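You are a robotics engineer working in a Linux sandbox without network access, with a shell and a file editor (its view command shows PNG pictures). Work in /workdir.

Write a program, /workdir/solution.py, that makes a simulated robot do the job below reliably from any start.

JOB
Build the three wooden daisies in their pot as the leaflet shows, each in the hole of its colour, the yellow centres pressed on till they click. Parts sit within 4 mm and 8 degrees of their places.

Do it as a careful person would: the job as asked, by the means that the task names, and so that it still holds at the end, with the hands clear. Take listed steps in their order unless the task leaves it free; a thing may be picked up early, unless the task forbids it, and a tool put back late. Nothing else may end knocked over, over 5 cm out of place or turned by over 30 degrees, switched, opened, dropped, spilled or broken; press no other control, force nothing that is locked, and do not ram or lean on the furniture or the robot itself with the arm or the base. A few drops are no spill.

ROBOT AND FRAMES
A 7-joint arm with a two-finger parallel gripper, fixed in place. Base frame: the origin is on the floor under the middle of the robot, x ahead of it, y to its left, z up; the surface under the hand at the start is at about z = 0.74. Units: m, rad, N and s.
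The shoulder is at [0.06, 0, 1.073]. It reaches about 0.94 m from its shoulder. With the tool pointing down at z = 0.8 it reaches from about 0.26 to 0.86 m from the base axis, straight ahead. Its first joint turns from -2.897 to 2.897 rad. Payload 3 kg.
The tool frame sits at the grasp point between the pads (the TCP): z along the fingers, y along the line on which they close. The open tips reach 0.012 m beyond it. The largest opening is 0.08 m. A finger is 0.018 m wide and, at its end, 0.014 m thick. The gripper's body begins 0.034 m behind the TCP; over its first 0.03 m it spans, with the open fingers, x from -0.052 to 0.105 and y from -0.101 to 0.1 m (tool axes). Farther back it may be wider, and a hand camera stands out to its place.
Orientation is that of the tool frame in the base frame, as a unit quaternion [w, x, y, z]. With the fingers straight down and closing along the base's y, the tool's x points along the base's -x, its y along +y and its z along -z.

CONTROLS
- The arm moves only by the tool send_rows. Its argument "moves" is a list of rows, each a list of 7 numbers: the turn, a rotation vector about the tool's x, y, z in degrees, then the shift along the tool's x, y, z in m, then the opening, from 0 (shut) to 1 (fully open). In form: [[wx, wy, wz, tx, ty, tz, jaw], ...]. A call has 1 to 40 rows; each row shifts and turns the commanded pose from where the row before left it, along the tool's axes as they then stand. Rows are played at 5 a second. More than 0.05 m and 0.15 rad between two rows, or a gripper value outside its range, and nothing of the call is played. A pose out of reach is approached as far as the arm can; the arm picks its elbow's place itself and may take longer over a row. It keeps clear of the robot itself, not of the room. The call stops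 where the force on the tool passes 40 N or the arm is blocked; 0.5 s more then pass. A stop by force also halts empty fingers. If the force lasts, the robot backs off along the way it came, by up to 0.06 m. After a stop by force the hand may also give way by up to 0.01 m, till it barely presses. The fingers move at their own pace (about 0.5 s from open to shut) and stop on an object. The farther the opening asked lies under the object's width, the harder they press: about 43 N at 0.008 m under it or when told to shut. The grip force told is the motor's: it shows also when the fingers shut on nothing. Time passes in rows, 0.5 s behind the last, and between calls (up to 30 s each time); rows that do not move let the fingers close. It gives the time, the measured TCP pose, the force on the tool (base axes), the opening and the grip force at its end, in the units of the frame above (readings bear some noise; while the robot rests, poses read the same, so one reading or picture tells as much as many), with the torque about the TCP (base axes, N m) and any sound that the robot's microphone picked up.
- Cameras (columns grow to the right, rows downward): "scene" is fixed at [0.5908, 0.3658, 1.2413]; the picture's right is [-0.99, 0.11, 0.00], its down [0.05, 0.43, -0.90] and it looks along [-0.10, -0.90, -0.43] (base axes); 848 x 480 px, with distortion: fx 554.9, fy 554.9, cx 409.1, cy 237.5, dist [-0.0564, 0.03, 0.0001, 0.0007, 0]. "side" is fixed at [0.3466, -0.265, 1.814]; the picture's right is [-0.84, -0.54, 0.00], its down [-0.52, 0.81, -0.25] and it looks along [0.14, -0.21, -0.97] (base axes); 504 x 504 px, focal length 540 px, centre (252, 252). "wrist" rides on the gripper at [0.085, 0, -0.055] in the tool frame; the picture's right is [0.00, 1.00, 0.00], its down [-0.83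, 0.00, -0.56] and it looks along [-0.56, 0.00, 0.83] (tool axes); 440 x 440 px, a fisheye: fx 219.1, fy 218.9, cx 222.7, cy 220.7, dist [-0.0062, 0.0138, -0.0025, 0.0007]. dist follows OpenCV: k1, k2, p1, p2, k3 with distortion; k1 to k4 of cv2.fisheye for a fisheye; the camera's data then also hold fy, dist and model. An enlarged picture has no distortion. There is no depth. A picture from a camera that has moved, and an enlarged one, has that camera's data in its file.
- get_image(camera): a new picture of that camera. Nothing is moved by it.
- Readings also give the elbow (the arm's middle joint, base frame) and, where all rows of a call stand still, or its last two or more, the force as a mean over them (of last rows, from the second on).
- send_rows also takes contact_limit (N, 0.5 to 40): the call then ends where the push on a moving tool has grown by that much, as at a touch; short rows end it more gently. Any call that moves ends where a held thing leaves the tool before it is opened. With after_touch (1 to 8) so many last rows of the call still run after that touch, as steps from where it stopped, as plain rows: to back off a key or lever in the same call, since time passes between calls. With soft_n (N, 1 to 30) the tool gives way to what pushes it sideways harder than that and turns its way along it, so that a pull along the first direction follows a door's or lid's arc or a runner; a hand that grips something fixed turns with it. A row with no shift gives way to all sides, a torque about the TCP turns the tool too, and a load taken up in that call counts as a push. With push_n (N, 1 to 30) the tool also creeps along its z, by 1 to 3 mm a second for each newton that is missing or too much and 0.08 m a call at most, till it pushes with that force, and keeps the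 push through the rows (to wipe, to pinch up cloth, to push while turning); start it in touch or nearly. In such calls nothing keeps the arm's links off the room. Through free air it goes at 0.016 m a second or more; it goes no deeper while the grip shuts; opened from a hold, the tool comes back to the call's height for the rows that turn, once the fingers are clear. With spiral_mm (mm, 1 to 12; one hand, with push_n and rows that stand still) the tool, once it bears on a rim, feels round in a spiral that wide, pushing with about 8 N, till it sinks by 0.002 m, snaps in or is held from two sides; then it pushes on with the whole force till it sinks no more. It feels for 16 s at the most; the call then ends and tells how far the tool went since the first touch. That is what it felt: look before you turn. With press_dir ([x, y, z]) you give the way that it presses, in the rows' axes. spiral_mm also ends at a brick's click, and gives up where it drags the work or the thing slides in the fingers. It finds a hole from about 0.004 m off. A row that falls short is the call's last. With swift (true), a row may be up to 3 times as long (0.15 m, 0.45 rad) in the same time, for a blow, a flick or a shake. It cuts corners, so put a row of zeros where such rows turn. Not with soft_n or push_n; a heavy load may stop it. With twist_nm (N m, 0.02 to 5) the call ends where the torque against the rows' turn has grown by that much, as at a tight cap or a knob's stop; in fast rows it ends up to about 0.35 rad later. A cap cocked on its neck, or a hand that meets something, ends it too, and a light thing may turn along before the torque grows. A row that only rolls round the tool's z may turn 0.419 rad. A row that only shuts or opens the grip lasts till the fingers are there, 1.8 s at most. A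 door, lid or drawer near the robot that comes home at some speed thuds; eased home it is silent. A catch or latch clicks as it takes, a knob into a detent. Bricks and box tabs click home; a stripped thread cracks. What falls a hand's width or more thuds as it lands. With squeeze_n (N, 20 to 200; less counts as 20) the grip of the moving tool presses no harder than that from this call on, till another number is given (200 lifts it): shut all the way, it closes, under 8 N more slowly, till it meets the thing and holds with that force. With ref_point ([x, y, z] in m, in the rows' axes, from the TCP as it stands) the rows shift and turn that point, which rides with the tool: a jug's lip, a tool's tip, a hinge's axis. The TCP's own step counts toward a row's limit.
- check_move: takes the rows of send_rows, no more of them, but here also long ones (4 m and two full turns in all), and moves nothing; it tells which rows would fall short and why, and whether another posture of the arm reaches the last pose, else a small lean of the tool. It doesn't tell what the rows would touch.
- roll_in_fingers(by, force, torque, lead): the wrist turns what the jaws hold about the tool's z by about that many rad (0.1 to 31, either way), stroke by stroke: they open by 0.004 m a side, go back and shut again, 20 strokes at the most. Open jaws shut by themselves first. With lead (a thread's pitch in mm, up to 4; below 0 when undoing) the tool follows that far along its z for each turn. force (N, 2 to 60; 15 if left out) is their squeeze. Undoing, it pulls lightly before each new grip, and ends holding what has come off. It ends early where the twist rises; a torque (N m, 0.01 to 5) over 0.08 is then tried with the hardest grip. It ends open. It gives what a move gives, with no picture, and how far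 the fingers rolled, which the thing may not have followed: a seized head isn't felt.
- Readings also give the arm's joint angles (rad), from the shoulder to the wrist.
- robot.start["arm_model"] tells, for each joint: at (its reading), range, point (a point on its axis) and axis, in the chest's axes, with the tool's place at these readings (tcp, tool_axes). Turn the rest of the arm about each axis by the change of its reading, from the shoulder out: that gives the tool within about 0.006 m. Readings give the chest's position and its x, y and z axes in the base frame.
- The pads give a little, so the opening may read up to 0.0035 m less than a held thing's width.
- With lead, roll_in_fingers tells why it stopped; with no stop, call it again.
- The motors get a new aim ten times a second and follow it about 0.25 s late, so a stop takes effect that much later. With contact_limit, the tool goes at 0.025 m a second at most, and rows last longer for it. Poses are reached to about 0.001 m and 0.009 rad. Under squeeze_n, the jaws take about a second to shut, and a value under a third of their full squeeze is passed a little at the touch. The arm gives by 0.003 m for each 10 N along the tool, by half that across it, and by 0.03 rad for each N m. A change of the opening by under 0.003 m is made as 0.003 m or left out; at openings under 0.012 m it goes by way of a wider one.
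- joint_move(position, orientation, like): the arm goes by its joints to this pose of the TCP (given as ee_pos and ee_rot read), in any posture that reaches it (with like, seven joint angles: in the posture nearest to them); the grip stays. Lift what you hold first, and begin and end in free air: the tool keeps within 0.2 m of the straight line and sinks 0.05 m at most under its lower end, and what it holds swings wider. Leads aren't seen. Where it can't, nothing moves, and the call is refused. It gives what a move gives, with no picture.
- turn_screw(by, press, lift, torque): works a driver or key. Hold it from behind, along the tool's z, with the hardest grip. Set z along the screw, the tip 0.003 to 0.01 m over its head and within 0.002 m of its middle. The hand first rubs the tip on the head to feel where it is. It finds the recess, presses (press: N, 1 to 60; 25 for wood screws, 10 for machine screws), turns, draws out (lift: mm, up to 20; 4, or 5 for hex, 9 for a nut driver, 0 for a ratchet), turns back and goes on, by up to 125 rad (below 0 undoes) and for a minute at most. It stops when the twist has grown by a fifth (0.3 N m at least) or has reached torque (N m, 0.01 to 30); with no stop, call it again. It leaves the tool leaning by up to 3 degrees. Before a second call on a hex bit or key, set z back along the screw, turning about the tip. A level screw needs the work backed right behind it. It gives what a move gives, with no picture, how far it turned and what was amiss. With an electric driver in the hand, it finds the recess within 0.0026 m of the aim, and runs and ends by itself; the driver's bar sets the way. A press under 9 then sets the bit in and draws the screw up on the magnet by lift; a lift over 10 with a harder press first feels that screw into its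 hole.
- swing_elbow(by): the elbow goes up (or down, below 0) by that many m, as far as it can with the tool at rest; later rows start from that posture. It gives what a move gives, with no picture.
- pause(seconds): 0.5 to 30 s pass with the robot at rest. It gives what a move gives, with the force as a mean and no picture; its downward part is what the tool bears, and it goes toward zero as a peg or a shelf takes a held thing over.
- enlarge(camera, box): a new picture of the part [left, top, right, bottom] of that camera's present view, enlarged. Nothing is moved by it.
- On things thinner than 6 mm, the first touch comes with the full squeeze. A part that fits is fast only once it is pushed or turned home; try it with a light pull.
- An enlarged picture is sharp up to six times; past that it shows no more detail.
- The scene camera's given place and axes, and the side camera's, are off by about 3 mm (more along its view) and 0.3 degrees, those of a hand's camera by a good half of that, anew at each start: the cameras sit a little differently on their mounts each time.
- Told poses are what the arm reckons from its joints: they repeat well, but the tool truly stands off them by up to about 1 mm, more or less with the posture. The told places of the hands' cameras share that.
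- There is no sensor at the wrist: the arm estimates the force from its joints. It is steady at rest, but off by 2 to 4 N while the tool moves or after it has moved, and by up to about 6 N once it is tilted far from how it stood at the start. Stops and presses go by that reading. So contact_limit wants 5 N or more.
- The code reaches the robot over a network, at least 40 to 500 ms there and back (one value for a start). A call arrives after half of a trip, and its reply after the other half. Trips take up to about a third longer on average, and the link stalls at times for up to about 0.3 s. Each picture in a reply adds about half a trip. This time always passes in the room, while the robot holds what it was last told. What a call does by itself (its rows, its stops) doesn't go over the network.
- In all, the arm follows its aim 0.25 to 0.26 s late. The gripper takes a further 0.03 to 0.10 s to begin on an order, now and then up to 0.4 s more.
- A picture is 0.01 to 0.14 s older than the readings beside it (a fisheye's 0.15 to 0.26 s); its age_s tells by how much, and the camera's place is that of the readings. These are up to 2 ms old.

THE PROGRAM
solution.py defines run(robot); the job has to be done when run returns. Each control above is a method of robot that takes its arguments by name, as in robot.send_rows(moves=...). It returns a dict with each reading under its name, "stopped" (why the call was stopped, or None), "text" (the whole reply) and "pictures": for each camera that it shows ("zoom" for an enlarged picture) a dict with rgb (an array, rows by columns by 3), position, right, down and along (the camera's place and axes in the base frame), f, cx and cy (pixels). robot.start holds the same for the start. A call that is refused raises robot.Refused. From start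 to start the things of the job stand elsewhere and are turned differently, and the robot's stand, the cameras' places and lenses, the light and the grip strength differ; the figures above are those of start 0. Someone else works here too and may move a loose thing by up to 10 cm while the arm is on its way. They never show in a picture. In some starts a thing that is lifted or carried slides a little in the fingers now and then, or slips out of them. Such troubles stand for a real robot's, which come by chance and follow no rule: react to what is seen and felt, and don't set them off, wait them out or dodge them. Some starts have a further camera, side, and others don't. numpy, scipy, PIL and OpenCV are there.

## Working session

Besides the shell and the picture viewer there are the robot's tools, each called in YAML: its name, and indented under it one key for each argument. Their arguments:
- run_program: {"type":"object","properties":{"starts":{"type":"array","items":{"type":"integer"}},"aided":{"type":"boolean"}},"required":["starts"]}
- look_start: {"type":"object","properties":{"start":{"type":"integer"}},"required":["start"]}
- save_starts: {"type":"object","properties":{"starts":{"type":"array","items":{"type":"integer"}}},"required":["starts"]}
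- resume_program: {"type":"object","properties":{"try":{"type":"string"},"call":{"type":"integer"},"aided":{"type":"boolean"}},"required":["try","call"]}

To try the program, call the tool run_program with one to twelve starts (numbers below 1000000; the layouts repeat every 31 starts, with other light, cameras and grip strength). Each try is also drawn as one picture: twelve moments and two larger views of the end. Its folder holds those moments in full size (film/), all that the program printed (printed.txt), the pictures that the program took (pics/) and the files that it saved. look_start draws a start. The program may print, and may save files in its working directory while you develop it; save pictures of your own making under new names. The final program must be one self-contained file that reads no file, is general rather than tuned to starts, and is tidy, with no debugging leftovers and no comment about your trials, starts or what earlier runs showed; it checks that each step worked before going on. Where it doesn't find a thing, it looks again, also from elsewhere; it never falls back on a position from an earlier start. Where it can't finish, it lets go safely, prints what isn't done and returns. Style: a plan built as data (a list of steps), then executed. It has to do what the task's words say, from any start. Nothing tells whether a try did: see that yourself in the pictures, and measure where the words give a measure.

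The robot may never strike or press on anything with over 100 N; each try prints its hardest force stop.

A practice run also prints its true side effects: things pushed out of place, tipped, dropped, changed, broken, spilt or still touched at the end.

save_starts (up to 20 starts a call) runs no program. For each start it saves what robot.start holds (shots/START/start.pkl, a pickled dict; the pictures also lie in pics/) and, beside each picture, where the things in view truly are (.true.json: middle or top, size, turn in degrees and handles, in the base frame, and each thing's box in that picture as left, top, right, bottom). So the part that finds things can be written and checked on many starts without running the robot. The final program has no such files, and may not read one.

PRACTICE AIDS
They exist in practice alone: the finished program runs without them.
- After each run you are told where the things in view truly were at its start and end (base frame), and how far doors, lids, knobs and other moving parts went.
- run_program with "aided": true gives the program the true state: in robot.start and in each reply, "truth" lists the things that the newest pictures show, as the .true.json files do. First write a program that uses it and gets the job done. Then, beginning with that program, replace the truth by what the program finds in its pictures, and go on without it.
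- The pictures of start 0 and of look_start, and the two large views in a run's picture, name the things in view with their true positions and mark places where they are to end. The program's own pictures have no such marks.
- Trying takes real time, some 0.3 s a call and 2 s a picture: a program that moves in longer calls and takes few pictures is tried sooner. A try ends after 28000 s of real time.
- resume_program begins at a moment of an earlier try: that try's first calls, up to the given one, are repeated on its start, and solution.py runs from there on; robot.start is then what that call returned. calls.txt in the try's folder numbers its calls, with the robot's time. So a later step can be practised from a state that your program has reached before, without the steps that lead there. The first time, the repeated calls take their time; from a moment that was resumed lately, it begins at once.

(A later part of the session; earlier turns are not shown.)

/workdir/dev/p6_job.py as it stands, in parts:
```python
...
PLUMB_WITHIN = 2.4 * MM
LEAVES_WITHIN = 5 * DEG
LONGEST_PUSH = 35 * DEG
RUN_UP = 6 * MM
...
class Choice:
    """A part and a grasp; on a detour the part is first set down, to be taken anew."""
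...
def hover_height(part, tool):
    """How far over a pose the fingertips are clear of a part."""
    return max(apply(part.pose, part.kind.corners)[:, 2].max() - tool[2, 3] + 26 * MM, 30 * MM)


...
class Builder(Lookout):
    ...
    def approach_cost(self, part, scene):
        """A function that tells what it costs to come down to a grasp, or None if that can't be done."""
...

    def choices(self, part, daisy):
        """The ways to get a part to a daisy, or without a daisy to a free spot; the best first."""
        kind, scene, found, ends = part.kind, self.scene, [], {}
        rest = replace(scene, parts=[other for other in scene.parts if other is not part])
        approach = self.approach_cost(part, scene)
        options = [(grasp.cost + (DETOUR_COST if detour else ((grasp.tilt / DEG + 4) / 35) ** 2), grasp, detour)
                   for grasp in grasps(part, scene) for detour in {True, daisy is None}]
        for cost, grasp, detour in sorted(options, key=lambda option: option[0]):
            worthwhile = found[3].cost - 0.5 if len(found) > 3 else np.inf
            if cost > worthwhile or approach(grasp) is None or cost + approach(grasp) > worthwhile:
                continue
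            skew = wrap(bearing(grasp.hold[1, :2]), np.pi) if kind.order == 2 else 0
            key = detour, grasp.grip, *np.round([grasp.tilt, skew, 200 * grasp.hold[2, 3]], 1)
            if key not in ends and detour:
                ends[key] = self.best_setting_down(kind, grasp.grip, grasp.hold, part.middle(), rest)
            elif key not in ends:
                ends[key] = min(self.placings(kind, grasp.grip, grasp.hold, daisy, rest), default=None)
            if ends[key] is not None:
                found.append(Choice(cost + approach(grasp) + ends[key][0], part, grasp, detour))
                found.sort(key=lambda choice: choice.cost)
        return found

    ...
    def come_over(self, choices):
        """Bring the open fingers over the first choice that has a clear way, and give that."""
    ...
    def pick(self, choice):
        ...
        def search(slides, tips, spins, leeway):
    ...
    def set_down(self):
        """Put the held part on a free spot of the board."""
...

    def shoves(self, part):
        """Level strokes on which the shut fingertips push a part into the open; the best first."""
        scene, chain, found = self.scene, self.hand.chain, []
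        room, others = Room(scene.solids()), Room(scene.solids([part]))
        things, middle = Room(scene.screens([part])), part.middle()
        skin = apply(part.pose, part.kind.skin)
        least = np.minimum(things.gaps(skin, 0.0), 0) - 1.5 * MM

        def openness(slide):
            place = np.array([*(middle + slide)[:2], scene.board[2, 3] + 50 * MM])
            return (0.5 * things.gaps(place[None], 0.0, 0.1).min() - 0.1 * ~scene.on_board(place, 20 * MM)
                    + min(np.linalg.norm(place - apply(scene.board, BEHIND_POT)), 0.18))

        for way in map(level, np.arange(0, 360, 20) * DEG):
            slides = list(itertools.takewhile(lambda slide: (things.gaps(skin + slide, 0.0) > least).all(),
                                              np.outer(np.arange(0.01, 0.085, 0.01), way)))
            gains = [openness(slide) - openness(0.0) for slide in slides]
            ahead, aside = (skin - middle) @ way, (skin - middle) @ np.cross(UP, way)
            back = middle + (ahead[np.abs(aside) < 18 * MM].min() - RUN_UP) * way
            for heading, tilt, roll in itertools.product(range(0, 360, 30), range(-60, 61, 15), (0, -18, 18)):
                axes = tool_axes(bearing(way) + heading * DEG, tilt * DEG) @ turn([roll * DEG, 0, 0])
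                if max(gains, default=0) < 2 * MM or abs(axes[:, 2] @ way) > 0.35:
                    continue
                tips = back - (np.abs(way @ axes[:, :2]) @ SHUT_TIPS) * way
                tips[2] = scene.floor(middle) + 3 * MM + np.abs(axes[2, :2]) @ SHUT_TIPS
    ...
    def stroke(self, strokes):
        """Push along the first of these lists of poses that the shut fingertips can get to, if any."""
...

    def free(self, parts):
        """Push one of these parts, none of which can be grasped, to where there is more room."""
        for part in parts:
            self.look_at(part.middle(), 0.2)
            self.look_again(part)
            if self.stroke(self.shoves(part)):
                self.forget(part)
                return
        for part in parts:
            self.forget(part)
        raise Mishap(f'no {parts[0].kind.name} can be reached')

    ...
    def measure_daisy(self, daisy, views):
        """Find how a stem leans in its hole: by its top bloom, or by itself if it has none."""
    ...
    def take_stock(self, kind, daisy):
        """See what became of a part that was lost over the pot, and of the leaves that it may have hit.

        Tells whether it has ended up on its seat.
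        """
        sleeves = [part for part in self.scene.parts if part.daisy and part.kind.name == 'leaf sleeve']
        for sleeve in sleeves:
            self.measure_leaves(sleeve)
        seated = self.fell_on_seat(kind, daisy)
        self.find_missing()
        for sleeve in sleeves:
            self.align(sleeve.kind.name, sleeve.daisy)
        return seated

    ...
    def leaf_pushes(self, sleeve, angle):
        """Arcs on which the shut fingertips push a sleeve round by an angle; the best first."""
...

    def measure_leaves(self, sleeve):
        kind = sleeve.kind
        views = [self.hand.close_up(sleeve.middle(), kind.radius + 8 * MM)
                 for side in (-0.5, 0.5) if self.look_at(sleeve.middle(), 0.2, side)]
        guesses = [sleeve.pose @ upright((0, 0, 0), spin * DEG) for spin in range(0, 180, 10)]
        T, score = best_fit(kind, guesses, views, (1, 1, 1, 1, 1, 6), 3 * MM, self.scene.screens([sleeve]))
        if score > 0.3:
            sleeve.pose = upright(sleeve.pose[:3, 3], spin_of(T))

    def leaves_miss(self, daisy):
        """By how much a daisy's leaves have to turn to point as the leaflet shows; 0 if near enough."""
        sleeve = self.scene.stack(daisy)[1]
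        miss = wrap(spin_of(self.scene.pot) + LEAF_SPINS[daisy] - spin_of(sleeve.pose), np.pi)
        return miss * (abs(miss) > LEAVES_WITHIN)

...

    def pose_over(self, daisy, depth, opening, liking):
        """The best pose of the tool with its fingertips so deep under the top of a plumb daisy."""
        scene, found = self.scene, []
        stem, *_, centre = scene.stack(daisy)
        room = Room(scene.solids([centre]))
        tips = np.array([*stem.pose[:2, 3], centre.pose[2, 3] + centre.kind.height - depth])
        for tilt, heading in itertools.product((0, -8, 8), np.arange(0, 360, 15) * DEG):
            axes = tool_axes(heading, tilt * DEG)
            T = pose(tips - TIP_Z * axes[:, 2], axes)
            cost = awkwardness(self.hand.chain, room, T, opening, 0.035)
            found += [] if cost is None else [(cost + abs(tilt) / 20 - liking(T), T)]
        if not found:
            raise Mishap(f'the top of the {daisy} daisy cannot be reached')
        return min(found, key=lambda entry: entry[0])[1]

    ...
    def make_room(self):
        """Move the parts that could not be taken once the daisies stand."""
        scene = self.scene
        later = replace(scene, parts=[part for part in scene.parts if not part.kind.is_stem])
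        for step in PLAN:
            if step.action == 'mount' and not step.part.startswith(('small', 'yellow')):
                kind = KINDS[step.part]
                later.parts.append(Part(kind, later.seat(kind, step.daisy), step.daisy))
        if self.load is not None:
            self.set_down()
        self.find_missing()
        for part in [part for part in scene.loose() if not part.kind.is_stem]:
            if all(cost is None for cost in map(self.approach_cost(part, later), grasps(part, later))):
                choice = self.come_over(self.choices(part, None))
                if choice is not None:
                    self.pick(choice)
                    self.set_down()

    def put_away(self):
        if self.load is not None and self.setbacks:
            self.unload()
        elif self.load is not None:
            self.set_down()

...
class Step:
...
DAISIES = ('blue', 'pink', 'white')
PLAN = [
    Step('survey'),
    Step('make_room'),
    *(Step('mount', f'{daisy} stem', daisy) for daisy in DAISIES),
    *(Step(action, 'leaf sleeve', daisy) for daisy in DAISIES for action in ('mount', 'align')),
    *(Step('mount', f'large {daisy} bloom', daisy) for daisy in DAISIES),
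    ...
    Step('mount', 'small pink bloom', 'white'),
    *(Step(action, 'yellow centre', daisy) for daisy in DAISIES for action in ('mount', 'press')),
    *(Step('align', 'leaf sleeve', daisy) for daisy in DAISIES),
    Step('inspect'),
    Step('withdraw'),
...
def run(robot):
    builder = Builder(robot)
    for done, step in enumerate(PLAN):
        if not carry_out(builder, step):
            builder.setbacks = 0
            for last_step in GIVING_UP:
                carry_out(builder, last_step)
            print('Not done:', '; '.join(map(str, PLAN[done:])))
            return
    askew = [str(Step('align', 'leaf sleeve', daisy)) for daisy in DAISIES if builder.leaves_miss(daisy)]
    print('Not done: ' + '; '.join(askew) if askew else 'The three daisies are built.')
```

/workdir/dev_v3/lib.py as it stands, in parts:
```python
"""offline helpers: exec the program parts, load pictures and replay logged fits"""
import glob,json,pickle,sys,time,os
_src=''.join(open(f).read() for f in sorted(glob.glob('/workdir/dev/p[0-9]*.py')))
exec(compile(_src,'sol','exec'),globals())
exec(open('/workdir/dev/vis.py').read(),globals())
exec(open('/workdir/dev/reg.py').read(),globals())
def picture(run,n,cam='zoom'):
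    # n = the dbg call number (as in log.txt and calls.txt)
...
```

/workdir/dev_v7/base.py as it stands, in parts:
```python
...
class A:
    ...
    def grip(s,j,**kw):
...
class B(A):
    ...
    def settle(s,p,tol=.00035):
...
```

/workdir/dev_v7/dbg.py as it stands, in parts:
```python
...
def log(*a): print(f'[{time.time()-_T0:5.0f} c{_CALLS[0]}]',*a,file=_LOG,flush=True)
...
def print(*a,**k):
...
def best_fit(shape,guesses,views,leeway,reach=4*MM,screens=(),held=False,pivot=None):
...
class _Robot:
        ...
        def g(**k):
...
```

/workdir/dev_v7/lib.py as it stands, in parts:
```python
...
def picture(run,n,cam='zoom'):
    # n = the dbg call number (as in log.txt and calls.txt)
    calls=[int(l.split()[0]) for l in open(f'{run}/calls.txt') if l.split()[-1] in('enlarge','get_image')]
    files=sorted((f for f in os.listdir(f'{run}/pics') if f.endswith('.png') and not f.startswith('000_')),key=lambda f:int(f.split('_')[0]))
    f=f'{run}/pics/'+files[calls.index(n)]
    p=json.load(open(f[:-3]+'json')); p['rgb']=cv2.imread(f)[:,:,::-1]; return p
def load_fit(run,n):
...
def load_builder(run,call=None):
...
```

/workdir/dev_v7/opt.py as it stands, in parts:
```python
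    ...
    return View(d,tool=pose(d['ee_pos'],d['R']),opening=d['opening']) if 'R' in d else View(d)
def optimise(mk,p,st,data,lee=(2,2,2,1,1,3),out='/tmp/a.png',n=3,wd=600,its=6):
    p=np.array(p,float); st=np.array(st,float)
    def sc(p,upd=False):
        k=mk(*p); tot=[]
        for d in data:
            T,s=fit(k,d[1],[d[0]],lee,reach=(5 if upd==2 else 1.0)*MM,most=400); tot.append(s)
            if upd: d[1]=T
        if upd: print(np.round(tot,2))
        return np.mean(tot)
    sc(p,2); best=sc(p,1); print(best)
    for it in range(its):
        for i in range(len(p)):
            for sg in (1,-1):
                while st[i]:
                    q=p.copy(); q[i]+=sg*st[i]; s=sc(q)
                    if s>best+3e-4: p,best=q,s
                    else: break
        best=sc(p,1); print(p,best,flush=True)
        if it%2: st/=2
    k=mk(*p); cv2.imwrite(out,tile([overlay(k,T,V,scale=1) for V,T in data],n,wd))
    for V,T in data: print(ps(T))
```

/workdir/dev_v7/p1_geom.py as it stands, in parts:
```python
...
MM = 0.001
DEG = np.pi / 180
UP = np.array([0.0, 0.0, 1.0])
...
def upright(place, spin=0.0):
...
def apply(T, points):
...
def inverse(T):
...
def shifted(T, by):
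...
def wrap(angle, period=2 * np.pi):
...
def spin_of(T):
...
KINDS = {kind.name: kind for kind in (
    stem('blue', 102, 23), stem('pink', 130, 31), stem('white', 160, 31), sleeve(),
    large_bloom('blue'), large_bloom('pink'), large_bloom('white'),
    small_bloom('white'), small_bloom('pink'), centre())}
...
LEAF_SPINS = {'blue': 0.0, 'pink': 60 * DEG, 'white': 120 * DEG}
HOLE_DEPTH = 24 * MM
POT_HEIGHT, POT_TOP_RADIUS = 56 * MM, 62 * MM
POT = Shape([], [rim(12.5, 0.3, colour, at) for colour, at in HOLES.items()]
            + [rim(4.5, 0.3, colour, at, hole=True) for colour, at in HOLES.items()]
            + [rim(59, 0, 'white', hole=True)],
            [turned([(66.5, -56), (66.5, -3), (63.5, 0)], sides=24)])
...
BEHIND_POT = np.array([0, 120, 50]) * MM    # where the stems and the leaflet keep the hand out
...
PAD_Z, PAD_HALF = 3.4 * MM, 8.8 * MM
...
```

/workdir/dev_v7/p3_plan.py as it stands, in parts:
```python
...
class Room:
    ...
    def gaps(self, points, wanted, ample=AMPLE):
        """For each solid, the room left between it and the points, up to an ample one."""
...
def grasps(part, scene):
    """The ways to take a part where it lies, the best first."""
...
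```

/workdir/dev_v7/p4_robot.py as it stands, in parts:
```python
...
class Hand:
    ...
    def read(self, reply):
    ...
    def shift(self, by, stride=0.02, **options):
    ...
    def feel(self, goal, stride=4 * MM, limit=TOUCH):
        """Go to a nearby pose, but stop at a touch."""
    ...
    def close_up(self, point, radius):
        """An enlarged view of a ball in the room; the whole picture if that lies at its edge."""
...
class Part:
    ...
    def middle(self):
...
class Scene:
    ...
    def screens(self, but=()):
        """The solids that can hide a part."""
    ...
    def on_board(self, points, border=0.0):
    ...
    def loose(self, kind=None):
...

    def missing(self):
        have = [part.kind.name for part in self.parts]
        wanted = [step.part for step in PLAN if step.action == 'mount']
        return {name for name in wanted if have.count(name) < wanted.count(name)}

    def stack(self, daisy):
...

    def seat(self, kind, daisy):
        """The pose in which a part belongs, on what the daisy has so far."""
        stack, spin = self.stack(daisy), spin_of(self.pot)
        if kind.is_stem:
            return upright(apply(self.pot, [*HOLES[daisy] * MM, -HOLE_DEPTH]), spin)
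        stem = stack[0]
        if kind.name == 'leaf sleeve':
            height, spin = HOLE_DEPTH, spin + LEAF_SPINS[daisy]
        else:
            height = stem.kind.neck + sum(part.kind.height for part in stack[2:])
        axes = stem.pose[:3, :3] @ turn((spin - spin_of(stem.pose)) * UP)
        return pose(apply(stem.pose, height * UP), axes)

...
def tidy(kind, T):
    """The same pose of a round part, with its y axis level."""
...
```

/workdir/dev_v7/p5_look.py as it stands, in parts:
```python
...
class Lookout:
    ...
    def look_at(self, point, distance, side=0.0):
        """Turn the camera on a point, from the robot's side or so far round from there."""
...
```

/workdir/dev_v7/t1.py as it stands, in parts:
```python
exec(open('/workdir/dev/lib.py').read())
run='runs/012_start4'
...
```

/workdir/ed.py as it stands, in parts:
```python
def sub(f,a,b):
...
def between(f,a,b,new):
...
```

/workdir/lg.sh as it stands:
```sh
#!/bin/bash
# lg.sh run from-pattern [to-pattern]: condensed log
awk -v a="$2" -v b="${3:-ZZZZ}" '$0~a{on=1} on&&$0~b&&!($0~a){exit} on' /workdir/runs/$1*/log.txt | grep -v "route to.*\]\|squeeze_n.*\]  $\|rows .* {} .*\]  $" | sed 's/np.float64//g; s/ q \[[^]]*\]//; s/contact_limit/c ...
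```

```bash
cd /workdir && grep -n "c16[0-7]\]" runs/030_start103/log.txt | cut -c1-260; grep -n "^ *16[0-7] " runs/030_start103/calls.txt; ls runs/030_start103/film; python3 - <<'E'
exec(open('dev/lib.py').read())
run='runs/030_start103'
calls=[int(l.split()[0]) for l in open(f'{run}/calls.txt') if l.split()[-1] in('enlarge','get_image')]
print([c for c in calls if 130<c<176])
ims=[cv2.resize(picture(run,c)['rgb'][:,:,::-1],(420,420)) for c in calls if 157<c<174][:8]
for im,c in zip(ims,[c for c in calls if 157<c<174]): cv2.putText(im,str(c),(5,25),0,0.9,(0,0,255),2)
while len(ims)<8: ims.append(ims[0]*0)
cv2.imwrite('/tmp/a.png',np.vstack([np.hstack(ims[:4]),np.hstack(ims[4:])]))
E
```

```text
163:[  334 c160]     rows 6 {'contact_limit': 6} -> [719.9 -29.4 910. ] F [-1.6, -0.2, 3.7] open 0.0068 35.2 q [-0.18  0.52  0.15  1.78 -0.11  0.84 -0.77]  
164:[  334 c160] PRINT   reached -1.1 of 0.0
165:[  338 c161]     rows 1 {'squeeze_n': 36} -> [719.9 -29.4 910. ] F [-1.7, -0.3, 3.8] open 0.0158 0.1 q [-0.18  0.52  0.15  1.78 -0.11  0.84 -0.77]  
166:[  341 c162]     rows 7 {} -> [720.  -29.2 965.5] F [-0.6, -2.0, 2.8] open 0.0158 0.1 q [-0.19  0.44  0.16  1.74 -0.09  0.95 -0.78]  
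167:[  342 c163]   fit#57 find_on_seat white stem n=1 score 0.73 [720.5 -29.6 780.2] lean 0.1 spin -90.0 moved [ 0.23 -0.12 -0.17] [0.03 0.05 0.  ] err [ 0.44  0.35 -0.79] (true yaw -180.0 tilt 0)
168:[  342 c163] === STEP mount the leaf sleeve of the blue daisy
169:[  343 c163]  choices leaf sleeve [-131.95   59.59   13.12] 9 [(0.6, 0, 0), (0.7, 0, 0), (0.7, 0, 0), (0.8, -7, 0)] 1.7s
170:[  347 c163]  choices leaf sleeve [-104.92  117.64   13.02] 18 [(1.8, 0, 0), (2.2, 0, 0), (2.2, -7, 0), (2.4, 0, 0)] 3.3s
171:[  348 c163]  choices leaf sleeve [-275.94   56.59   13.02] 9 [(0.8, 0, 0), (0.9, 0, 0), (1.0, 7, 0), (1.1, -7, 0)] 1.4s
172:[  351 c164]     rows 1 {'squeeze_n': 36} -> [720.1 -29.2 965.6] F [-0.6, -2.1, 2.7] open 0.0258 0.1 q [-0.19  0.44  0.16  1.74 -0.09  0.95 -0.78]  
173:[  351 c164]   route to [758.7 101.2 802.5] head 42 tilt 0 roll -0 [1, 22, 8] [972, 959, 899, 883] 0.1s
174:[  356 c165]     rows 16 {} -> [759.3 100.1 800.7] F [-1.9, 0.4, 0.4] open 0.0258 0.1 q [ 0.02  0.84  0.15  1.52 -0.16  0.79 -0.51]  
175:[  357 c166]   fit#58 refit leaf sleeve n=1 score 0.00 [758.9 101.4 748.3] lean 0.2 spin 62.2 moved [0.14 0.19 0.14] [ 0.12 -0.11 -0.21] err [-0.12  0.32 -0.73] (true yaw -118.0 tilt 0)
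176:[  357 c166]   fit#59 refit leaf sleeve n=1 score 0.00 [759.1 101.5 748. ] lean 0.0 spin 62.1 moved [ 0.03 -0.01  0.  ] [ 0.   -0.   -0.17] err [ 0.05  0.49 -0.98] (true yaw -118.0 tilt 0)
177:[  357 c166] PRINT mount the leaf sleeve of the blue daisy: the leaf sleeve is not where it was
178:[  358 c167]     rows 4 {} -> [759.7  99.5 830.4] F [-2.7, 1.0, 0.1] open 0.0258 0.1 q [ 0.01  0.79  0.15  1.54 -0.15  0.83 -0.52]  
179:[  358 c167]   route to [739.4 109.7 927. ] head -26 tilt -15 roll 0 [0, 27, 0] [836, 857, 878, 899, 920] 0.2s
160:160 230.6 s send_rows
161:161 232.2 s send_rows
162:162 234.3 s send_rows
163:163 234.6 s enlarge
164:164 242.1 s send_rows
165:165 246.3 s send_rows
166:166 246.6 s enlarge
167:167 248.4 s send_rows
00_0s.png
01_23s.png
02_74s.png
03_109s.png
04_158s.png
05_198s.png
06_292s.png
07_362s.png
08_520s.png
09_683s.png
10_893s.png
11_948s.png
[134, 137, 138, 143, 146, 148, 149, 163, 166, 169, 170, 172, 173]
```

View /tmp/a.png

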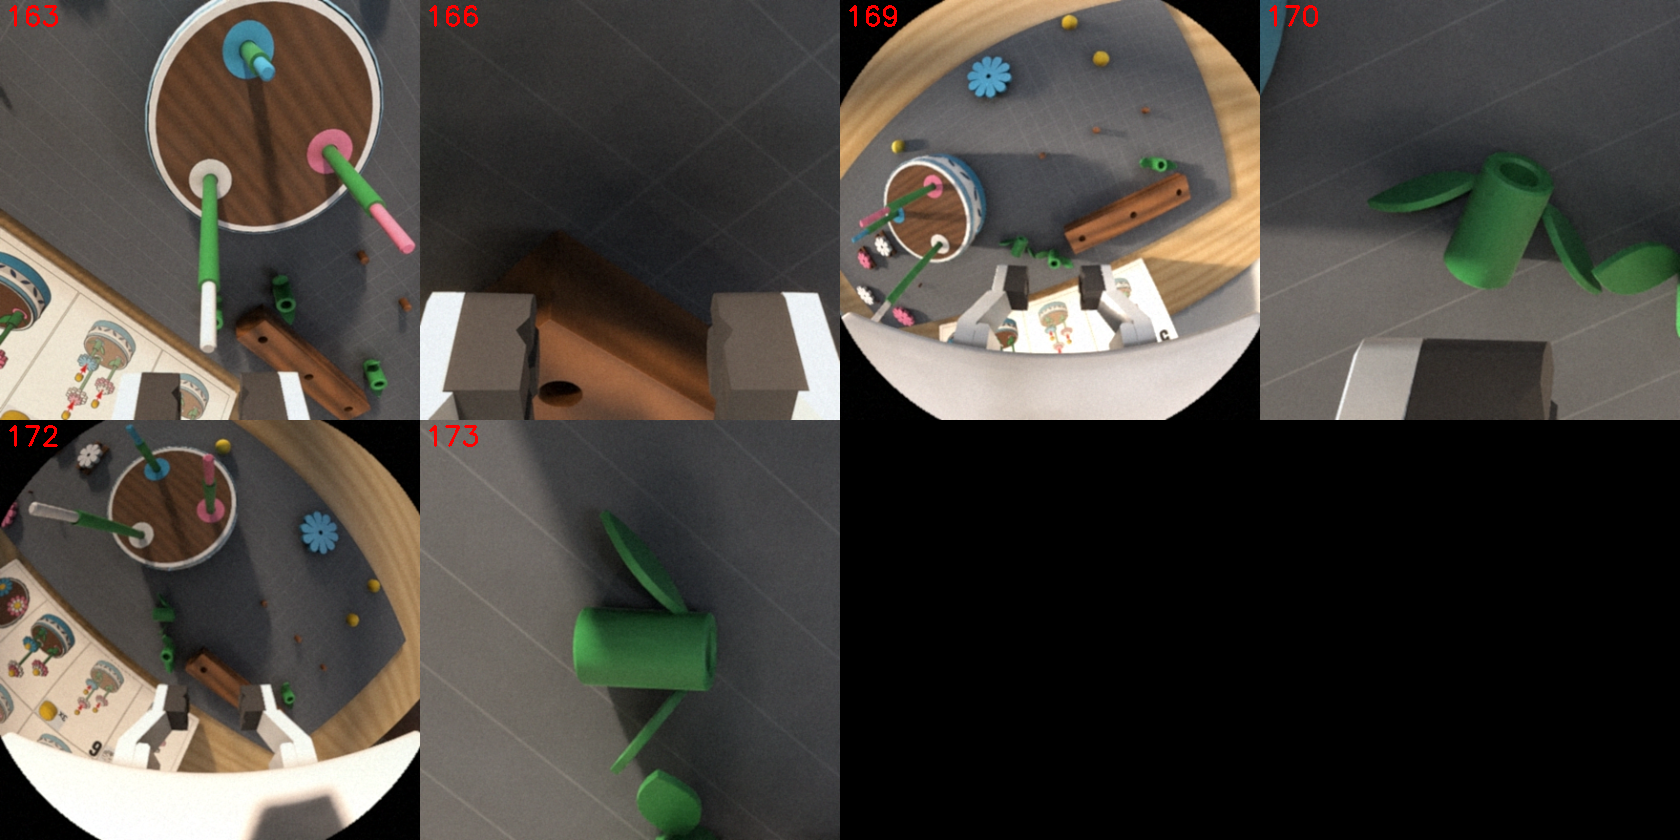

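```bash
cd /workdir && W=190 ./lg.sh 030_start106 "STEP mount the small pink" | grep -v "choices\|nudge\|reached" | grep -i "small pink\|STEP\|cl': [123][0-9]\|centre" | head -50
```

```text
[ 703 c348] === STEP mount the small pink bloom of the white daisy
[ 708 c351] fit#99 refit small pink bloom n=1 score 0.81 [ 635.2 -174.7 754.7] lean 0.1 spin -0.1 moved [ 1.02 0.18 -0.57] [-0.08 0.05 -0.08] err [ 0.18 0.31 -0.29] (yaw -90.0 tilt 0)
[ 708 c351] fit#100 refit small pink bloom n=1 score 0.78 [ 635.2 -174.7 754.8] lean 0.0 spin -0.0 moved [ 0.56 0.23 -0.66] [-0. 0. 0.02] err [ 0.16 0.3 -0.25] (yaw -90.0 tilt 0)
[ 721 c357] fit#101 measure_hold small pink bloom held n=1 score 0.71 [-0.6 0.05 14.79] moved [-0.74 0.02 0.25] [ 0.53 -0.09 -0.12] err [ 0.54 0.35 -1.01] (yaw -90.0 tilt 1)
[ 734 c361] fit#102 measure_hold small pink bloom held n=1 score 0.68 [-0.56 0.07 14.78] moved [ 0.04 0.02 -0.01] [-0.19 0.6 0.03] err [ 0.12 1.21 -0.24] (yaw -45.0 tilt 0)
[ 758 c368] fit#104 find_on_seat small pink bloom n=1 score 0.57 [671.9 72. 924.2] lean 0.8 spin -82.4 moved [1.83 1.77 0.03] [-0.67 -0.51 7.84] err [-0.02 0.05 0.17] (yaw -37.0 tilt 1)
[ 758 c368] === STEP mount the yellow centre of the blue daisy
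[ 768 c371] fit#105 refit yellow centre n=1 score 0.75 [503. 305.4 749. ] lean 2.0 spin 2.7 moved [ 0.31 0.84 -0.37] [-1.97 0.14 2.71] err [-0.03 0.71 0.47] (yaw 50.0 tilt 0)
[ 768 c371] fit#106 refit yellow centre n=1 score 0.75 [502.9 305.5 749.1] lean 0.0 spin 3.1 moved [ 0.08 0.45 -0.32] [-0. -0. 0.44] err [-0.06 0.53 0.59] (yaw 50.0 tilt 0)
[ 775 c378] fit#107 measure_hold yellow centre held n=1 score 0.67 [-0.74 0.08 14.55] moved [-0.57 0.07 0.43] [-0.33 0.05 -0.13] err [-0.03 1.24 -1.17] (yaw 50.0 tilt 0)
[ 787 c382] fit#108 measure_hold yellow centre held n=1 score 0.79 [-0.69 0.1 14.5 ] moved [ 0.06 0.02 -0.04] [-0.16 0.15 -0.08] err [-0.58 0.17 -1.22] (yaw 151.0 tilt 0)
[ 814 c397] fit#110 find_on_seat yellow centre n=1 score 0.73 [609.8 35.2 875.4] lean 0.3 spin -90.1 moved [-0.19 0.07 1.05] [0.12 0.28 0.16] err [-0.19 0.2 -0.1 ] (yaw 152.0 tilt 0)
[ 814 c397] === STEP press the yellow centre of the blue daisy
[ 824 c401] rows 5 {'cl': 19} -> [610.3 36.3 901.6] F [1.5, 1.1, 4.2] open 0.0 24.2 stopped in row 5: the force on the tool changed by as much as was asked; the commanded pose now lies on th
[ 828 c403] === STEP mount the yellow centre of the pink daisy
[ 837 c406] fit#111 refit yellow centre n=1 score 0.66 [346.6 308.7 739.7] lean 2.5 spin -1.4 moved [ 0.02 0.78 -2.23] [-0.22 -8.82 4.09] err [-0.12 -0.31 0.16] (yaw -46.0 tilt 0)
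[ 837 c406] fit#112 refit yellow centre n=1 score 0.67 [346.6 308.7 740. ] lean 0.0 spin -0.8 moved [ 0.49 -0.06 -0.39] [ 0. -0. 0.59] err [-0.41 -0.28 0.52] (yaw -46.0 tilt 0)
[ 838 c407] PRINT mount the yellow centre of the pink daisy: the yellow centre lies otherwise than it seemed
[ 847 c411] fit#113 refit yellow centre n=1 score 0.74 [540.1 220.4 748.7] lean 2.0 spin 0.7 moved [ 0.47 0.86 -0.49] [-2.04 0.15 0.75] err [0.13 0.71 0.2 ] (yaw -90.0 tilt 0)
[ 847 c411] fit#114 refit yellow centre n=1 score 0.74 [540.1 220.5 748.9] lean 0.0 spin 0.4 moved [ 0.14 0.64 -0.53] [-0. -0. -0.38] err [0.08 0.49 0.38] (yaw -90.0 tilt 0)
[ 853 c418] fit#115 measure_hold yellow centre held n=1 score 0.64 [-0.16 0.11 14.58] moved [-0.29 0.08 0.16] [-0.34 0.06 -0.2 ] err [-0.02 0.76 -0.34] (yaw -90.0 tilt 0)
[ 865 c422] fit#116 measure_hold yellow centre held n=1 score 0.64 [-0.03 0.11 14.5 ] moved [ 0.13 -0. -0.08] [-0.16 -0.13 -0.11] err [ 0.31 0.26 -0.72] (yaw -136.0 tilt 1)
[ 888 c435] fit#118 find_on_seat yellow centre n=1 score 0.70 [610.4 105.1 903.2] lean 0.6 spin -89.9 moved [ 0.18 -0.09 0.94] [-0.55 -0.18 0.37] err [ 0.44 0.1 -0.31] (yaw -135.0 tilt 0)
[ 888 c435] === STEP press the yellow centre of the pink daisy
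[ 897 c439] rows 5 {'cl': 19} -> [609.5 105.3 930.7] F [-0.5, 1.0, 2.8] open 0.0 23.9 stopped in row 5: the force on the tool changed by as much as was asked; the commanded pose now lies on 
[ 908 c442] rows 5 {'cl': 25} -> [608.9 104.8 928.6] F [-0.1, 0.8, 4.2] open 0.0 23.4 stopped in row 5: the force on the tool changed by as much as was asked; the commanded pose now lies on 
[ 913 c444] === STEP mount the yellow centre of the white daisy
[ 919 c447] fit#119 refit yellow centre n=1 score 0.64 [347.3 308.5 739.6] lean 0.7 spin 0.7 moved [ 0.73 -0.25 -0.44] [-0.62 0.29 1.55] err [ 0.36 -0.45 0.08] (yaw -46.0 tilt 0)
[ 919 c447] fit#120 refit yellow centre n=1 score 0.63 [347.2 308.4 739.9] lean 0.0 spin -0.0 moved [ 0.33 0.33 -0.54] [-0. -0. -0.75] err [ 0.22 -0.61 0.37] (yaw -46.0 tilt 0)
[ 925 c454] fit#121 measure_hold yellow centre held n=1 score 0.63 [-2.53 0.06 16.12] moved [-0.4 0.07 0.53] [ 0. 0.23 -0.05] err [ 0.7 -0.06 -0.67] (yaw -46.0 tilt 0)
[ 937 c458] fit#122 measure_hold yellow centre held n=1 score 0.60 [-2.39 0.04 16.04] moved [ 0.14 -0.02 -0.08] [-0.26 0.04 0. ] err [ 0.18 0.6 -0.01] (yaw -32.0 tilt 0)
[ 940 c459] fit#123 measure_daisy small pink bloom n=2 score 0.54 [674.3 71.8 923.9] lean 1.7 spin -82.5 moved [ 4.21 1.55 -0.27] [-1.66 -0.44 -0.08] err [ 0.43 -0.17 -0.13] (yaw -37.0 tilt 
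[ 966 c473] fit#124 find_on_seat yellow centre n=1 score 0.73 [670.3 70.8 933.7] lean 0.1 spin -89.3 moved [0.16 0.61 1.61] [-0.05 -0.03 0.96] err [ 0.28 -0.15 0.24] (yaw -31.0 tilt 0)
[ 966 c473] === STEP press the yellow centre of the white daisy
[ 976 c478] rows 5 {'cl': 19} -> [669.4 70. 959.9] F [-1.1, 0.8, 3.4] open 0.0 24.2 stopped in row 5: the force on the tool changed by as much as was asked; the commanded pose now lies on th
[ 982 c480] === STEP align the leaf sleeve of the blue daisy
[ 982 c480] === STEP align the leaf sleeve of the pink daisy
[ 982 c480] === STEP align the leaf sleeve of the white daisy
[ 982 c480] === STEP inspect
[ 990 c488] fit#127 measure_daisy small pink bloom n=2 score 0.57 [670.5 70.3 923.9] lean 0.7 spin -82.6 moved [ 0.37 0.05 -0.22] [-0.71 -0.02 -0.17] err [-0.47 -0.7 -0.09] (yaw -37.0 tilt 0
[ 990 c488] === STEP withdraw
```

```bash
cd /workdir && cat > /tmp/t.py <<'E'
exec(open('dev/lib.py').read())
run='runs/030_start103'
b=load_builder(run,240); sc=b.scene
part=sc.loose(KINDS['leaf sleeve'])[0]
for n in (75,78,81,84):
    part.pose=tidy(part.kind,load_fit(run,n)['result'])
    gs=grasps(part,sc); ap=b.approach_cost(part,sc)
    alone=replace(sc,parts=[p for p in sc.parts if p.daisy or p is part]); ap2=b.approach_cost(part,alone)
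    print(n,np.round(apply(inverse(sc.board),part.middle())*1000),len(gs),sum(ap(g) is not None for g in gs),sum(ap2(g) is not None for g in gs))
print([(round(g.tilt/DEG),round(g.grip.width*1000),round(g.cost,1)) for g in gs])
t=time.time()
for y in np.arange(0.12,-0.17,-0.02):
    row=''
    for x in np.arange(-0.24,-0.05,0.01):
        P0=part.pose; part.pose=shifted(P0,(apply(sc.board,(x,y,0))-part.middle())*[1,1,0]); ap=b.approach_cost(part,sc)
        row+='#' if any(ap(g) is not None for g in gs) else '.'
        part.pose=P0
    print(f'{y:5.2f}',row)
print(time.time()-t)
E
python3 /tmp/t.py
```

```text
75 [-69.  83.   8.] 52 0 0
78 [-119.   34.    8.] 52 0 0
81 [-114.  -38.    8.] 52 0 0
84 [-113.  -45.    8.] 52 0 0
[(-90, 56, np.float64(4.0)), (90, 56, np.float64(4.0)), (-98, 56, np.float64(4.0)), (98, 56, np.float64(4.0)), (-82, 56, np.float64(4.0)), (82, 56, np.float64(4.0)), (-105, 56, np.float64(4.0)), (105, 56, np.float64(4.0)), (-75, 56, np.float64(4.1)), (75, 56, np.float64(4.1)), (-112, 56, np.float64(4.1)), (112, 56, np.float64(4.1)), (-68, 56, np.float64(4.1)), (68, 56, np.float64(4.1)), (-120, 56, np.float64(4.2)), (120, 56, np.float64(4.2)), (-60, 56, np.float64(4.2)), (60, 56, np.float64(4.2)), (-128, 56, np.float64(4.3)), (128, 56, np.float64(4.3)), (-52, 56, np.float64(4.3)), (52, 56, np.float64(4.3)), (-45, 56, np.float64(4.4)), (45, 56, np.float64(4.4)), (-135, 56, np.float64(4.5)), (135, 56, np.float64(4.5)), (-90, 56, np.float64(4.6)), (90, 56, np.float64(4.6)), (-98, 56, np.float64(4.6)), (98, 56, np.float64(4.6)), (-82, 56, np.float64(4.6)), (82, 56, np.float64(4.6)), (-105, 56, np.float64(4.6)), (105, 56, np.float64(4.6)), (-75, 56, np.float64(4.7)), (75, 56, np.float64(4.7)), (-112, 56, np.float64(4.7)), (112, 56, np.float64(4.7)), (-68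, 56, np.float64(4.7)), (68, 56, np.float64(4.7)), (-120, 56, np.float64(4.8)), (120, 56, np.float64(4.8)), (-60, 56, np.float64(4.8)), (60, 56, np.float64(4.8)), (-128, 56, np.float64(4.9)), (128, 56, np.float64(4.9)), (-52, 56, np.float64(4.9)), (52, 56, np.float64(4.9)), (-45, 56, np.float64(5.0)), (45, 56, np.float64(5.0)), (-135, 56, np.float64(5.1)), (135, 56, np.float64(5.1))]
 0.12 ........##########.
 0.10 ................#..
 0.08 ...................
 0.06 ...................
 0.04 ########...........
 0.02 ########...........
-0.00 #####..#...........
-0.02 #####..###.........
-0.04 #####..####........
-0.06 ##############.....
-0.08 ######.##########..
-0.10 ...#......#########
-0.12 ..........##.....##
-0.14 ###.......#.......#
-0.16 #...#######......##
20.698364734649658
```

```bash
cd /workdir && W=190 ./lg.sh 030_start106 "c361\]" "c369\]"; python3 - <<'E'
import re,glob,numpy as np
for f in sorted(glob.glob('runs/0[12][0-9]*/log.txt')+glob.glob('runs/030*/log.txt')):
    t=open(f).read()
    m=re.search(r'survey POT.*?spin (-?[\d.]+)',t)
    if not m: continue
    pot=float(m.group(1)); out=[]
    for who in ('find_on_seat','inspect'):
        tt=t if who=='find_on_seat' else t.split('STEP inspect')[-1] if 'STEP inspect' in t else ''
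        for k,s,y in re.findall(r'(?:%s) (large|small) \w+ bloom n=\d score 0\.[4-9]\d.*?spin (-?[\d.]+).*?true yaw (-?[\d.]+)'%('find_on_seat' if who=='find_on_seat' else 'measure_daisy'),tt):
            p=36 if k=='large' else 45
            out.append(round((float(y)-pot+p/2)%p-p/2))
        out.append('|')
    print(f.split('/')[1],*out)
E
```

```text
[ 734 c361] fit#102 measure_hold small pink bloom held n=1 score 0.68 [-0.56 0.07 14.78] moved [ 0.04 0.02 -0.01] [-0.19 0.6 0.03] err [ 0.12 1.21 -0.24] (yaw -45.0 tilt 0)
[ 735 c362] fit#103 measure_daisy large white bloom n=2 score 0.68 [669.7 70.9 909.9] lean 0.3 spin -90.6 moved [-0.41 0.62 -0.23] [ 0.04 -0.25 -0.03] err [-0.31 -0.11 -0.1 ] (yaw 161.0 tilt
[ 738 c363] rows 4 {'cl': 6} -> [669. 70.3 958.5] F [0.6, -0.9, 1.2] open 0.0328 31.0 
[ 740 c364] rows 5 {'cl': 6} -> [668.7 70.4 948.8] F [0.0, 1.0, 2.4] open 0.0328 31.0 
[ 740 c364] PRINT nudge [0. 0.] reached -7.1
[ 744 c365] rows 4 {'cl': 6} -> [670.3 69.7 938.2] F [0.4, 0.4, 4.7] open 0.0328 31.6 
[ 744 c365] PRINT reached -0.7 of 0.0
[ 758 c368] fit#104 find_on_seat small pink bloom n=1 score 0.57 [671.9 72. 924.2] lean 0.8 spin -82.4 moved [1.83 1.77 0.03] [-0.67 -0.51 7.84] err [-0.02 0.05 0.17] (yaw -37.0 tilt 1)
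[ 758 c368] === STEP mount the yellow centre of the blue daisy
[ 759 c368] choices yellow centre [-236.37 -146. 7.43] 13 [(1.8, 0, 0), (1.8, 0, 0), (1.8, 0, 0), (1.8, 0, 0)] 1.1s
[ 761 c368] choices yellow centre [-151.33 -109.03 7.29] 10 [(1.9, 0, 0), (1.9, 0, 0), (1.9, 0, 0), (1.9, 0, 0)] 1.8s
[ 763 c368] choices yellow centre [-239.59 -300.66 -0.15] 9 [(1.9, 0, 0), (2.0, 0, 0), (2.2, -7, 0), (2.2, 7, 0)] 1.5s
011_start1 | |
012_start4 | |
013_start4 | |
014_start14 | |
014_start2 | |
014_start3 | |
014_start7 | |
017_start0 0 1 1 0 0 | 0 0 0 |
017_start1 0 -1 0 0 0 | 0 0 0 |
017_start16 0 0 1 0 1 | 0 0 1 |
017_start19 0 0 0 0 0 | 0 0 0 |
017_start2 0 0 0 0 0 | 0 0 0 |
017_start6 0 0 0 0 0 | 0 0 0 |
017_start7 0 0 0 0 0 | 0 0 0 |
017_start9 0 -1 0 0 | |
018_start10 0 0 0 1 0 | 0 1 0 |
018_start11 | |
018_start12 | |
018_start3 | |
018_start4 0 0 0 0 0 | 0 0 0 |
018_start5 | |
018_start8 | |
018_start9 | |
019_start12 | |
019_start13 | |
019_start14 | |
019_start3 | |
019_start8 | |
019_start9 | |
020_start13 | |
020_start14 | |
020_start15 | |
020_start3 | |
020_start8 | |
020_start9 | |
021_start13 0 0 | |
021_start14 0 0 0 0 0 | 0 0 0 |
021_start15 0 0 | |
021_start17 -1 -1 0 | |
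021_start18 | |
021_start31 0 0 0 0 0 | 0 0 0 |
024_start62 0 0 0 -1 0 | 0 -1 0 |
024_start63 -1 0 0 0 -1 | -1 0 -1 |
024_start64 0 -1 0 -1 -1 | 0 -1 -2 |
024_start65 0 0 1 1 0 | 0 1 0 |
024_start66 0 0 0 0 0 | 0 0 0 |
024_start67 0 0 0 0 0 | 0 0 0 |
024_start68 0 0 0 0 0 | 0 0 0 |
024_start69 0 0 0 0 0 | 0 0 0 |
025_start70 | |
025_start71 0 0 0 0 0 | 0 1 0 |
025_start72 0 -1 0 0 -1 | 0 0 -1 |
025_start73 0 0 0 0 0 | 1 1 0 |
025_start74 | |
025_start75 | |
028_start76 0 0 0 0 0 | |
028_start77 | |
028_start78 | |
028_start79 0 0 0 | |
028_start80 0 0 | |
028_start81 | |
029_start101 0 0 0 0 0 | 0 0 0 |
029_start105 0 0 0 0 -2 | 0 0 -2 |
029_start109 0 0 0 0 0 | 0 0 0 |
029_start110 0 0 0 0 0 | 0 0 -1 |
029_start111 0 0 0 -1 0 | 0 -1 0 |
029_start112 -1 -1 0 -1 0 | 0 -1 0 |
030_start102 0 0 0 -1 0 | 0 -1 0 |
030_start103 | |
030_start104 0 0 0 0 0 | 0 0 0 |
030_start106 0 0 -1 0 8 | 0 0 8 |
030_start107 -1 -1 -1 0 -1 | -1 0 -1 |
030_start108 0 0 0 0 0 | 0 0 0 |awk: warning: escape sequence `\]' treated as plain `]'
```

```bash
cd /workdir && python3 - <<'E'
from ed import *
sub(R,"""    def missing(self):
        have""","""    def without(self, part):
        return replace(self, parts=[other for other in self.parts if other is not part])

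    def missing(self):
        have""")
sub(R,"""    def seat(self, kind, daisy):
""","""    def spin_miss(self, part):
        \"\"\"By how much leaves or petals have to turn to lie as the leaflet shows; 0 if near enough.\"\"\"
        spin = spin_of(self.pot) + LEAF_SPINS[part.daisy] * (part.kind.name == 'leaf sleeve')
        miss = wrap(spin - spin_of(part.pose), 2 * np.pi / part.kind.order)
        return miss * (abs(miss) > SPIN_WITHIN)

    def seat(self, kind, daisy):
""")
sub(G,"""HOLE_DEPTH = 24 * MM
""","""SPIN_WITHIN = 5 * DEG
HOLE_DEPTH = 24 * MM
""")
sub(J,"LEAVES_WITHIN = 5 * DEG\n","")
sub(J,"""        kind, scene, found, ends = part.kind, self.scene, [], {}
        rest = replace(scene, parts=[other for other in scene.parts if other is not part])
        approach = self.approach_cost(part, scene)
""","""        kind, scene, found, ends = part.kind, self.scene, [], {}
        rest, approach = scene.without(part), self.approach_cost(part, scene)
""")
sub(J,"""    def choices(self, part, daisy):
""","""    def can_take(self, part, scene, options):
        return any(cost is not None for cost in map(self.approach_cost(part, scene), options))

    def choices(self, part, daisy):
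""")
sub(J,"""    def shoves(self, part):
""","""    def move_aside(self, part):
        \"\"\"Carry a part to a free spot, if it can be taken; tells whether it could.\"\"\"
        choice = self.come_over(self.choices(part, None))
        if choice is not None:
            self.pick(choice)
            self.set_down()
        return choice is not None

    def shoves(self, part):
""")
sub(J,"""        skin = apply(part.pose, part.kind.skin)
        least = np.minimum(things.gaps(skin, 0.0), 0) - 1.5 * MM

        def openness(slide):
            place = np.array([*(middle + slide)[:2], scene.board[2, 3] + 50 * MM])
            return (0.5 * things.gaps(place[None], 0.0, 0.1).min() - 0.1 * ~scene.on_board(place, 20 * MM)
                    + min(np.linalg.norm(place - apply(scene.board, BEHIND_POT)), 0.18))
""","""        skin, options = apply(part.pose, part.kind.skin), grasps(part, scene)
        least = np.minimum(things.gaps(skin, 0.0), 0) - 1.5 * MM

        def openness(slide):
            place = np.array([*(middle + slide)[:2], scene.board[2, 3] + 50 * MM])
            moved = Part(part.kind, shifted(part.pose, slide))
            return (0.5 * things.gaps(place[None], 0.0, 0.1).min() - 0.1 * ~scene.on_board(place, 20 * MM)
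                    + min(np.linalg.norm(place - apply(scene.board, BEHIND_POT)), 0.18)
                    + 0.04 * self.can_take(moved, scene.without(part), options[::len(options) // 25 + 1]))

        now = openness(0.0)
""")
sub(J,"gains = [openness(slide) - openness(0.0) for slide in slides]","gains = [openness(slide) - now for slide in slides]")
between(J,"    def free(self, parts):","        for part in parts:\n            self.look_at","""    def free(self, parts):
        \"\"\"Make room round one of these parts, none of which can be grasped: take a neighbour away,
        or push the part into the open.\"\"\"
        scene = self.scene
        for part, other in itertools.product(parts, scene.loose()):
            if (other not in parts and not other.kind.is_stem
                    and np.linalg.norm(other.middle() - part.middle()) < 0.1
                    and self.can_take(part, scene.without(other), grasps(part, scene))
                    and self.move_aside(other)):
                return
""")
between(J,"            if all(cost is None for cost in map(self.approach_cost(part, later)","    def put_away","""            if not self.can_take(part, later, grasps(part, later)):
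                self.move_aside(part)

""")
between(J,"    def measure_leaves(self, sleeve):","    def pose_over(",'''    def twist(self, bloom, angle):
        """Turn a bloom on its stem in the fingers, if they can get to it; tells whether they could."""
        hand, approach = self.hand, self.approach_cost(bloom, self.scene)
        choices = [Choice(grasp.cost + approach(grasp) + abs(grasp.tilt), bloom, grasp, False)
                   for grasp in grasps(bloom, self.scene) if approach(grasp) is not None]
        choice = self.come_over(sorted(choices, key=lambda choice: choice.cost))
        if choice is None:
            return False
        self.measure_daisy(bloom.daisy, [hand.close_up(bloom.middle(), bloom.kind.radius + 8 * MM)])
        tool = bloom.pose @ inverse(choice.grasp.hold)
        if not hand.feel(shifted(tool, 3 * MM * UP)):
            hand.settle(shifted(tool, 3 * MM * UP), PAD_Z * UP, 0.5 * MM)
            hand.feel(tool)
            hand.grip(0.0)
            hand.feel(bloom.pose @ upright((0, 0, 0), angle) @ inverse(bloom.pose) @ hand.tool)
            hand.grip(choice.grasp.opening)
        hand.shift(hover_height(bloom, hand.tool) * UP, stride=8 * MM)
        return True

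    def measure_spin(self, part):
        kind = part.kind
        views = [self.hand.close_up(part.middle(), kind.radius + 8 * MM)
                 for side in (-0.5, 0.5) if self.look_at(part.middle(), 0.2, side)]
        guesses = [part.pose @ upright((0, 0, 0), spin * DEG) for spin in range(0, 360 // kind.order, 9)]
        T, score = best_fit(kind, guesses, views, (1.5, 1.5, 1, 1, 1, 6), 3 * MM, self.scene.screens([part]))
        if score > 0.3:
            part.pose = part.pose @ upright((0, 0, 0), spin_of(T) - spin_of(part.pose))

    def align(self, name, daisy):
        """Turn leaves or petals until they lie as the leaflet shows, as far as the fingers get there."""
        part = next(part for part in self.scene.stack(daisy) if part.kind.name == name)
        pushed, play = 0.0, 2 * DEG
        for _ in range(8):
            miss = self.scene.spin_miss(part)
            if not miss:
                return
            left = abs(miss) if miss * pushed > 0 and abs(pushed) < LONGEST_PUSH else 0.0
            play = play + min(0.8 * left, 8 * DEG) if miss * pushed >= 0 else 2 * DEG
            pushed = np.clip(miss, -LONGEST_PUSH, LONGEST_PUSH)
            if not (self.twist(part, miss) if name.endswith('bloom')
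                    else self.stroke(self.leaf_pushes(part, pushed + np.sign(miss) * play))):
                return
            self.measure_spin(part)

''')
sub(J,"self.measure_leaves(sleeve)\n        seated","self.measure_spin(sleeve)\n        seated")
between(J,"    *(Step(action, 'leaf sleeve', daisy) for daisy in DAISIES for action in ('mount', 'align')),","    *(Step(action, 'yellow centre'","""    *(Step(action, part, daisy) for part, daisy in LEAVES + BLOOMS for action in ('mount', 'align')),
""")
sub(J,"""    *(Step('align', 'leaf sleeve', daisy) for daisy in DAISIES),
""","""    *(Step('align', part, daisy) for part, daisy in LEAVES),
""")
sub(J,"""PLAN = [
""","""LEAVES = [('leaf sleeve', daisy) for daisy in DAISIES]
BLOOMS = [*((f'large {daisy} bloom', daisy) for daisy in DAISIES),
          ('small white bloom', 'pink'), ('small pink bloom', 'white')]
PLAN = [
""")
sub(J,"""    askew = [str(Step('align', 'leaf sleeve', daisy)) for daisy in DAISIES if builder.leaves_miss(daisy)]
""","""    askew = [str(Step('align', part.kind.name, part.daisy)) for part in builder.scene.parts
             if part.daisy and part.kind.order and builder.scene.spin_miss(part)]
""")
E
grep -n "measure_leaves\|leaves_miss\|LEAVES_WITHIN" dev/*.py | grep -v "^dev/[et][0-9]"; sed -n 70,200p dev/dbg.py; cat dev/res.py
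```

```text
        return g
_identify=identify
def identify(sightings,scene,screens):
    t=time.time(); p=_identify(sightings,scene,screens); f=sightings[0]
    log('identify',f.colour,len(sightings),'at',apply(inverse(scene.board),f.middle)*1000,f'area {f.area*1e6:.0f} len {f.length*1000:.0f} ->',p and p.kind.name,f'{time.time()-t:.1f}s')
    if 1:
        _N[0]+=1; os.makedirs('fits',exist_ok=True); log(f'  ident#{_N[0]}')
        _P(open(f'fits/{_N[0]:03d}.pkl','wb')).dump(dict(sightings=[s.__dict__ for s in sightings],scene=dict(pot=scene.pot,board=scene.board,leaflet=scene.leaflet),parts=[(q.kind.name,q.pose,q.daisy) for q in scene.parts],truth=_TRUTH.get('all')))
    if p is None: _N[0]+=1; log(f'  pic#{_N[0]}'); cv2.imwrite(f'fits/{_N[0]:03d}.jpg',np.hstack([np.clip(s.view.rgb,0,255).astype(np.uint8)[:,:,::-1] for s in sightings]))
    return p
_route=route
def route(chain,room,angles,start,goal,skin,low):
    t=time.time(); legs=_route(chain,room,angles,start,goal,skin,low)
    log('  route to',pt(goal),legs and [len(l) for l in legs],legs and [int(T[2,3]*1000) for T in legs[1][::6]],f'{time.time()-t:.1f}s'); return legs
_choices=Builder.choices
def _ch(self,part,daisy):
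    t=time.time(); c=_choices(self,part,daisy)
    log(' choices',part.kind.name,apply(inverse(self.scene.board),part.middle())*1000,len(c),[(float(round(x.cost,1)),round(x.grasp.tilt/DEG),int(x.detour)) for x in c[:4]],f'{time.time()-t:.1f}s'); return c
Builder.choices=_ch
_shoves=Builder.shoves
def _sh(self,part):
    t=time.time(); c=_shoves(self,part); log(' shoves',part.kind.name,ps(part.pose),len(c),c and (pt(c[0][0]),(c[0][-1]-c[0][0])[:3,3]*1000),f'{time.time()-t:.1f}s'); _print('shove',part.kind.name,len(c)); return c
Builder.shoves=_sh
def save_state(b,step):
    os.makedirs('states',exist_ok=True)
    h={k:v for k,v in b.hand.__dict__.items() if k not in('robot','chain','lens')}
    d=dict(hand=h,chain=b.hand.chain.__dict__,lens={k:v for k,v in b.hand.lens.items() if k!='rgb'},scene=dict(pot=b.scene.pot,board=b.scene.board,leaflet=b.scene.leaflet),
           parts=[(p.kind.name,p.pose,p.daisy) for p in b.scene.parts],step=PLAN.index(step) if step in PLAN else -1)
    pickle.dump(d,open(f'states/{_CALLS[0]}.pkl','wb'))
def load_state(robot,d):
    b=Builder.__new__(Builder); b.hand=Hand.__new__(Hand); b.hand.__dict__.update(d['hand']); b.hand.robot=robot
    b.hand.chain=Chain.__new__(Chain); b.hand.chain.__dict__.update(d['chain']); b.hand.lens=dict(d['lens'],rgb=np.zeros((440,440,3),np.uint8))
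    b.scene=Scene(**d['scene'],parts=[Part(KINDS[n],T,da) for n,T,da in d['parts']]); b.load=b.grip=b.hold=b.last_seen=None
    return b
_carry=carry_out
def carry_out(builder,step):
    log('=== STEP',step); save_state(builder,step); r=_carry(builder,step); sc=builder.scene
    if step.action=='survey' and r: pickle.dump(dict(pot=sc.pot,board=sc.board,leaflet=sc.leaflet,parts=[(p.kind.name,p.pose) for p in sc.parts]),open('scene.pkl','wb'))
    return r
_run=run
def run(robot):
    try: (globals().get('experiment') or _run)(_Robot(robot))
    except Exception:
        import traceback; log(traceback.format_exc()); raise


# ======== practice only: go on from a saved state after a loss
CASES={(688.5,-110.5):('025_start70/states/547','leaf sleeve'),(754.9,48.6):('025_start74/states/241','leaf sleeve'),(696.5,0.5):('025_start75/states/238','leaf sleeve')}; STOP=2
def experiment(robot):
    STATE,LOST=CASES[min(CASES,key=lambda k:np.hypot(*(np.array(k)-np.array(robot.start['ee_pos'][:2])*1000)))]
    d=pickle.load(open(f'/workdir/runs/{STATE}.pkl','rb')); b=load_state(robot,d); h=b.hand
    h.read(robot.start); h.aim,h.jaw=h.tool,h.opening
    if LOST:
        b.scene.parts.remove(b.scene.loose(KINDS[LOST])[0]); b.last_seen=h.tool[:3,3]
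    for step in PLAN[d['step']:][:STOP]:
        if not carry_out(b,step): break
    else: print('RECOVERED')
```

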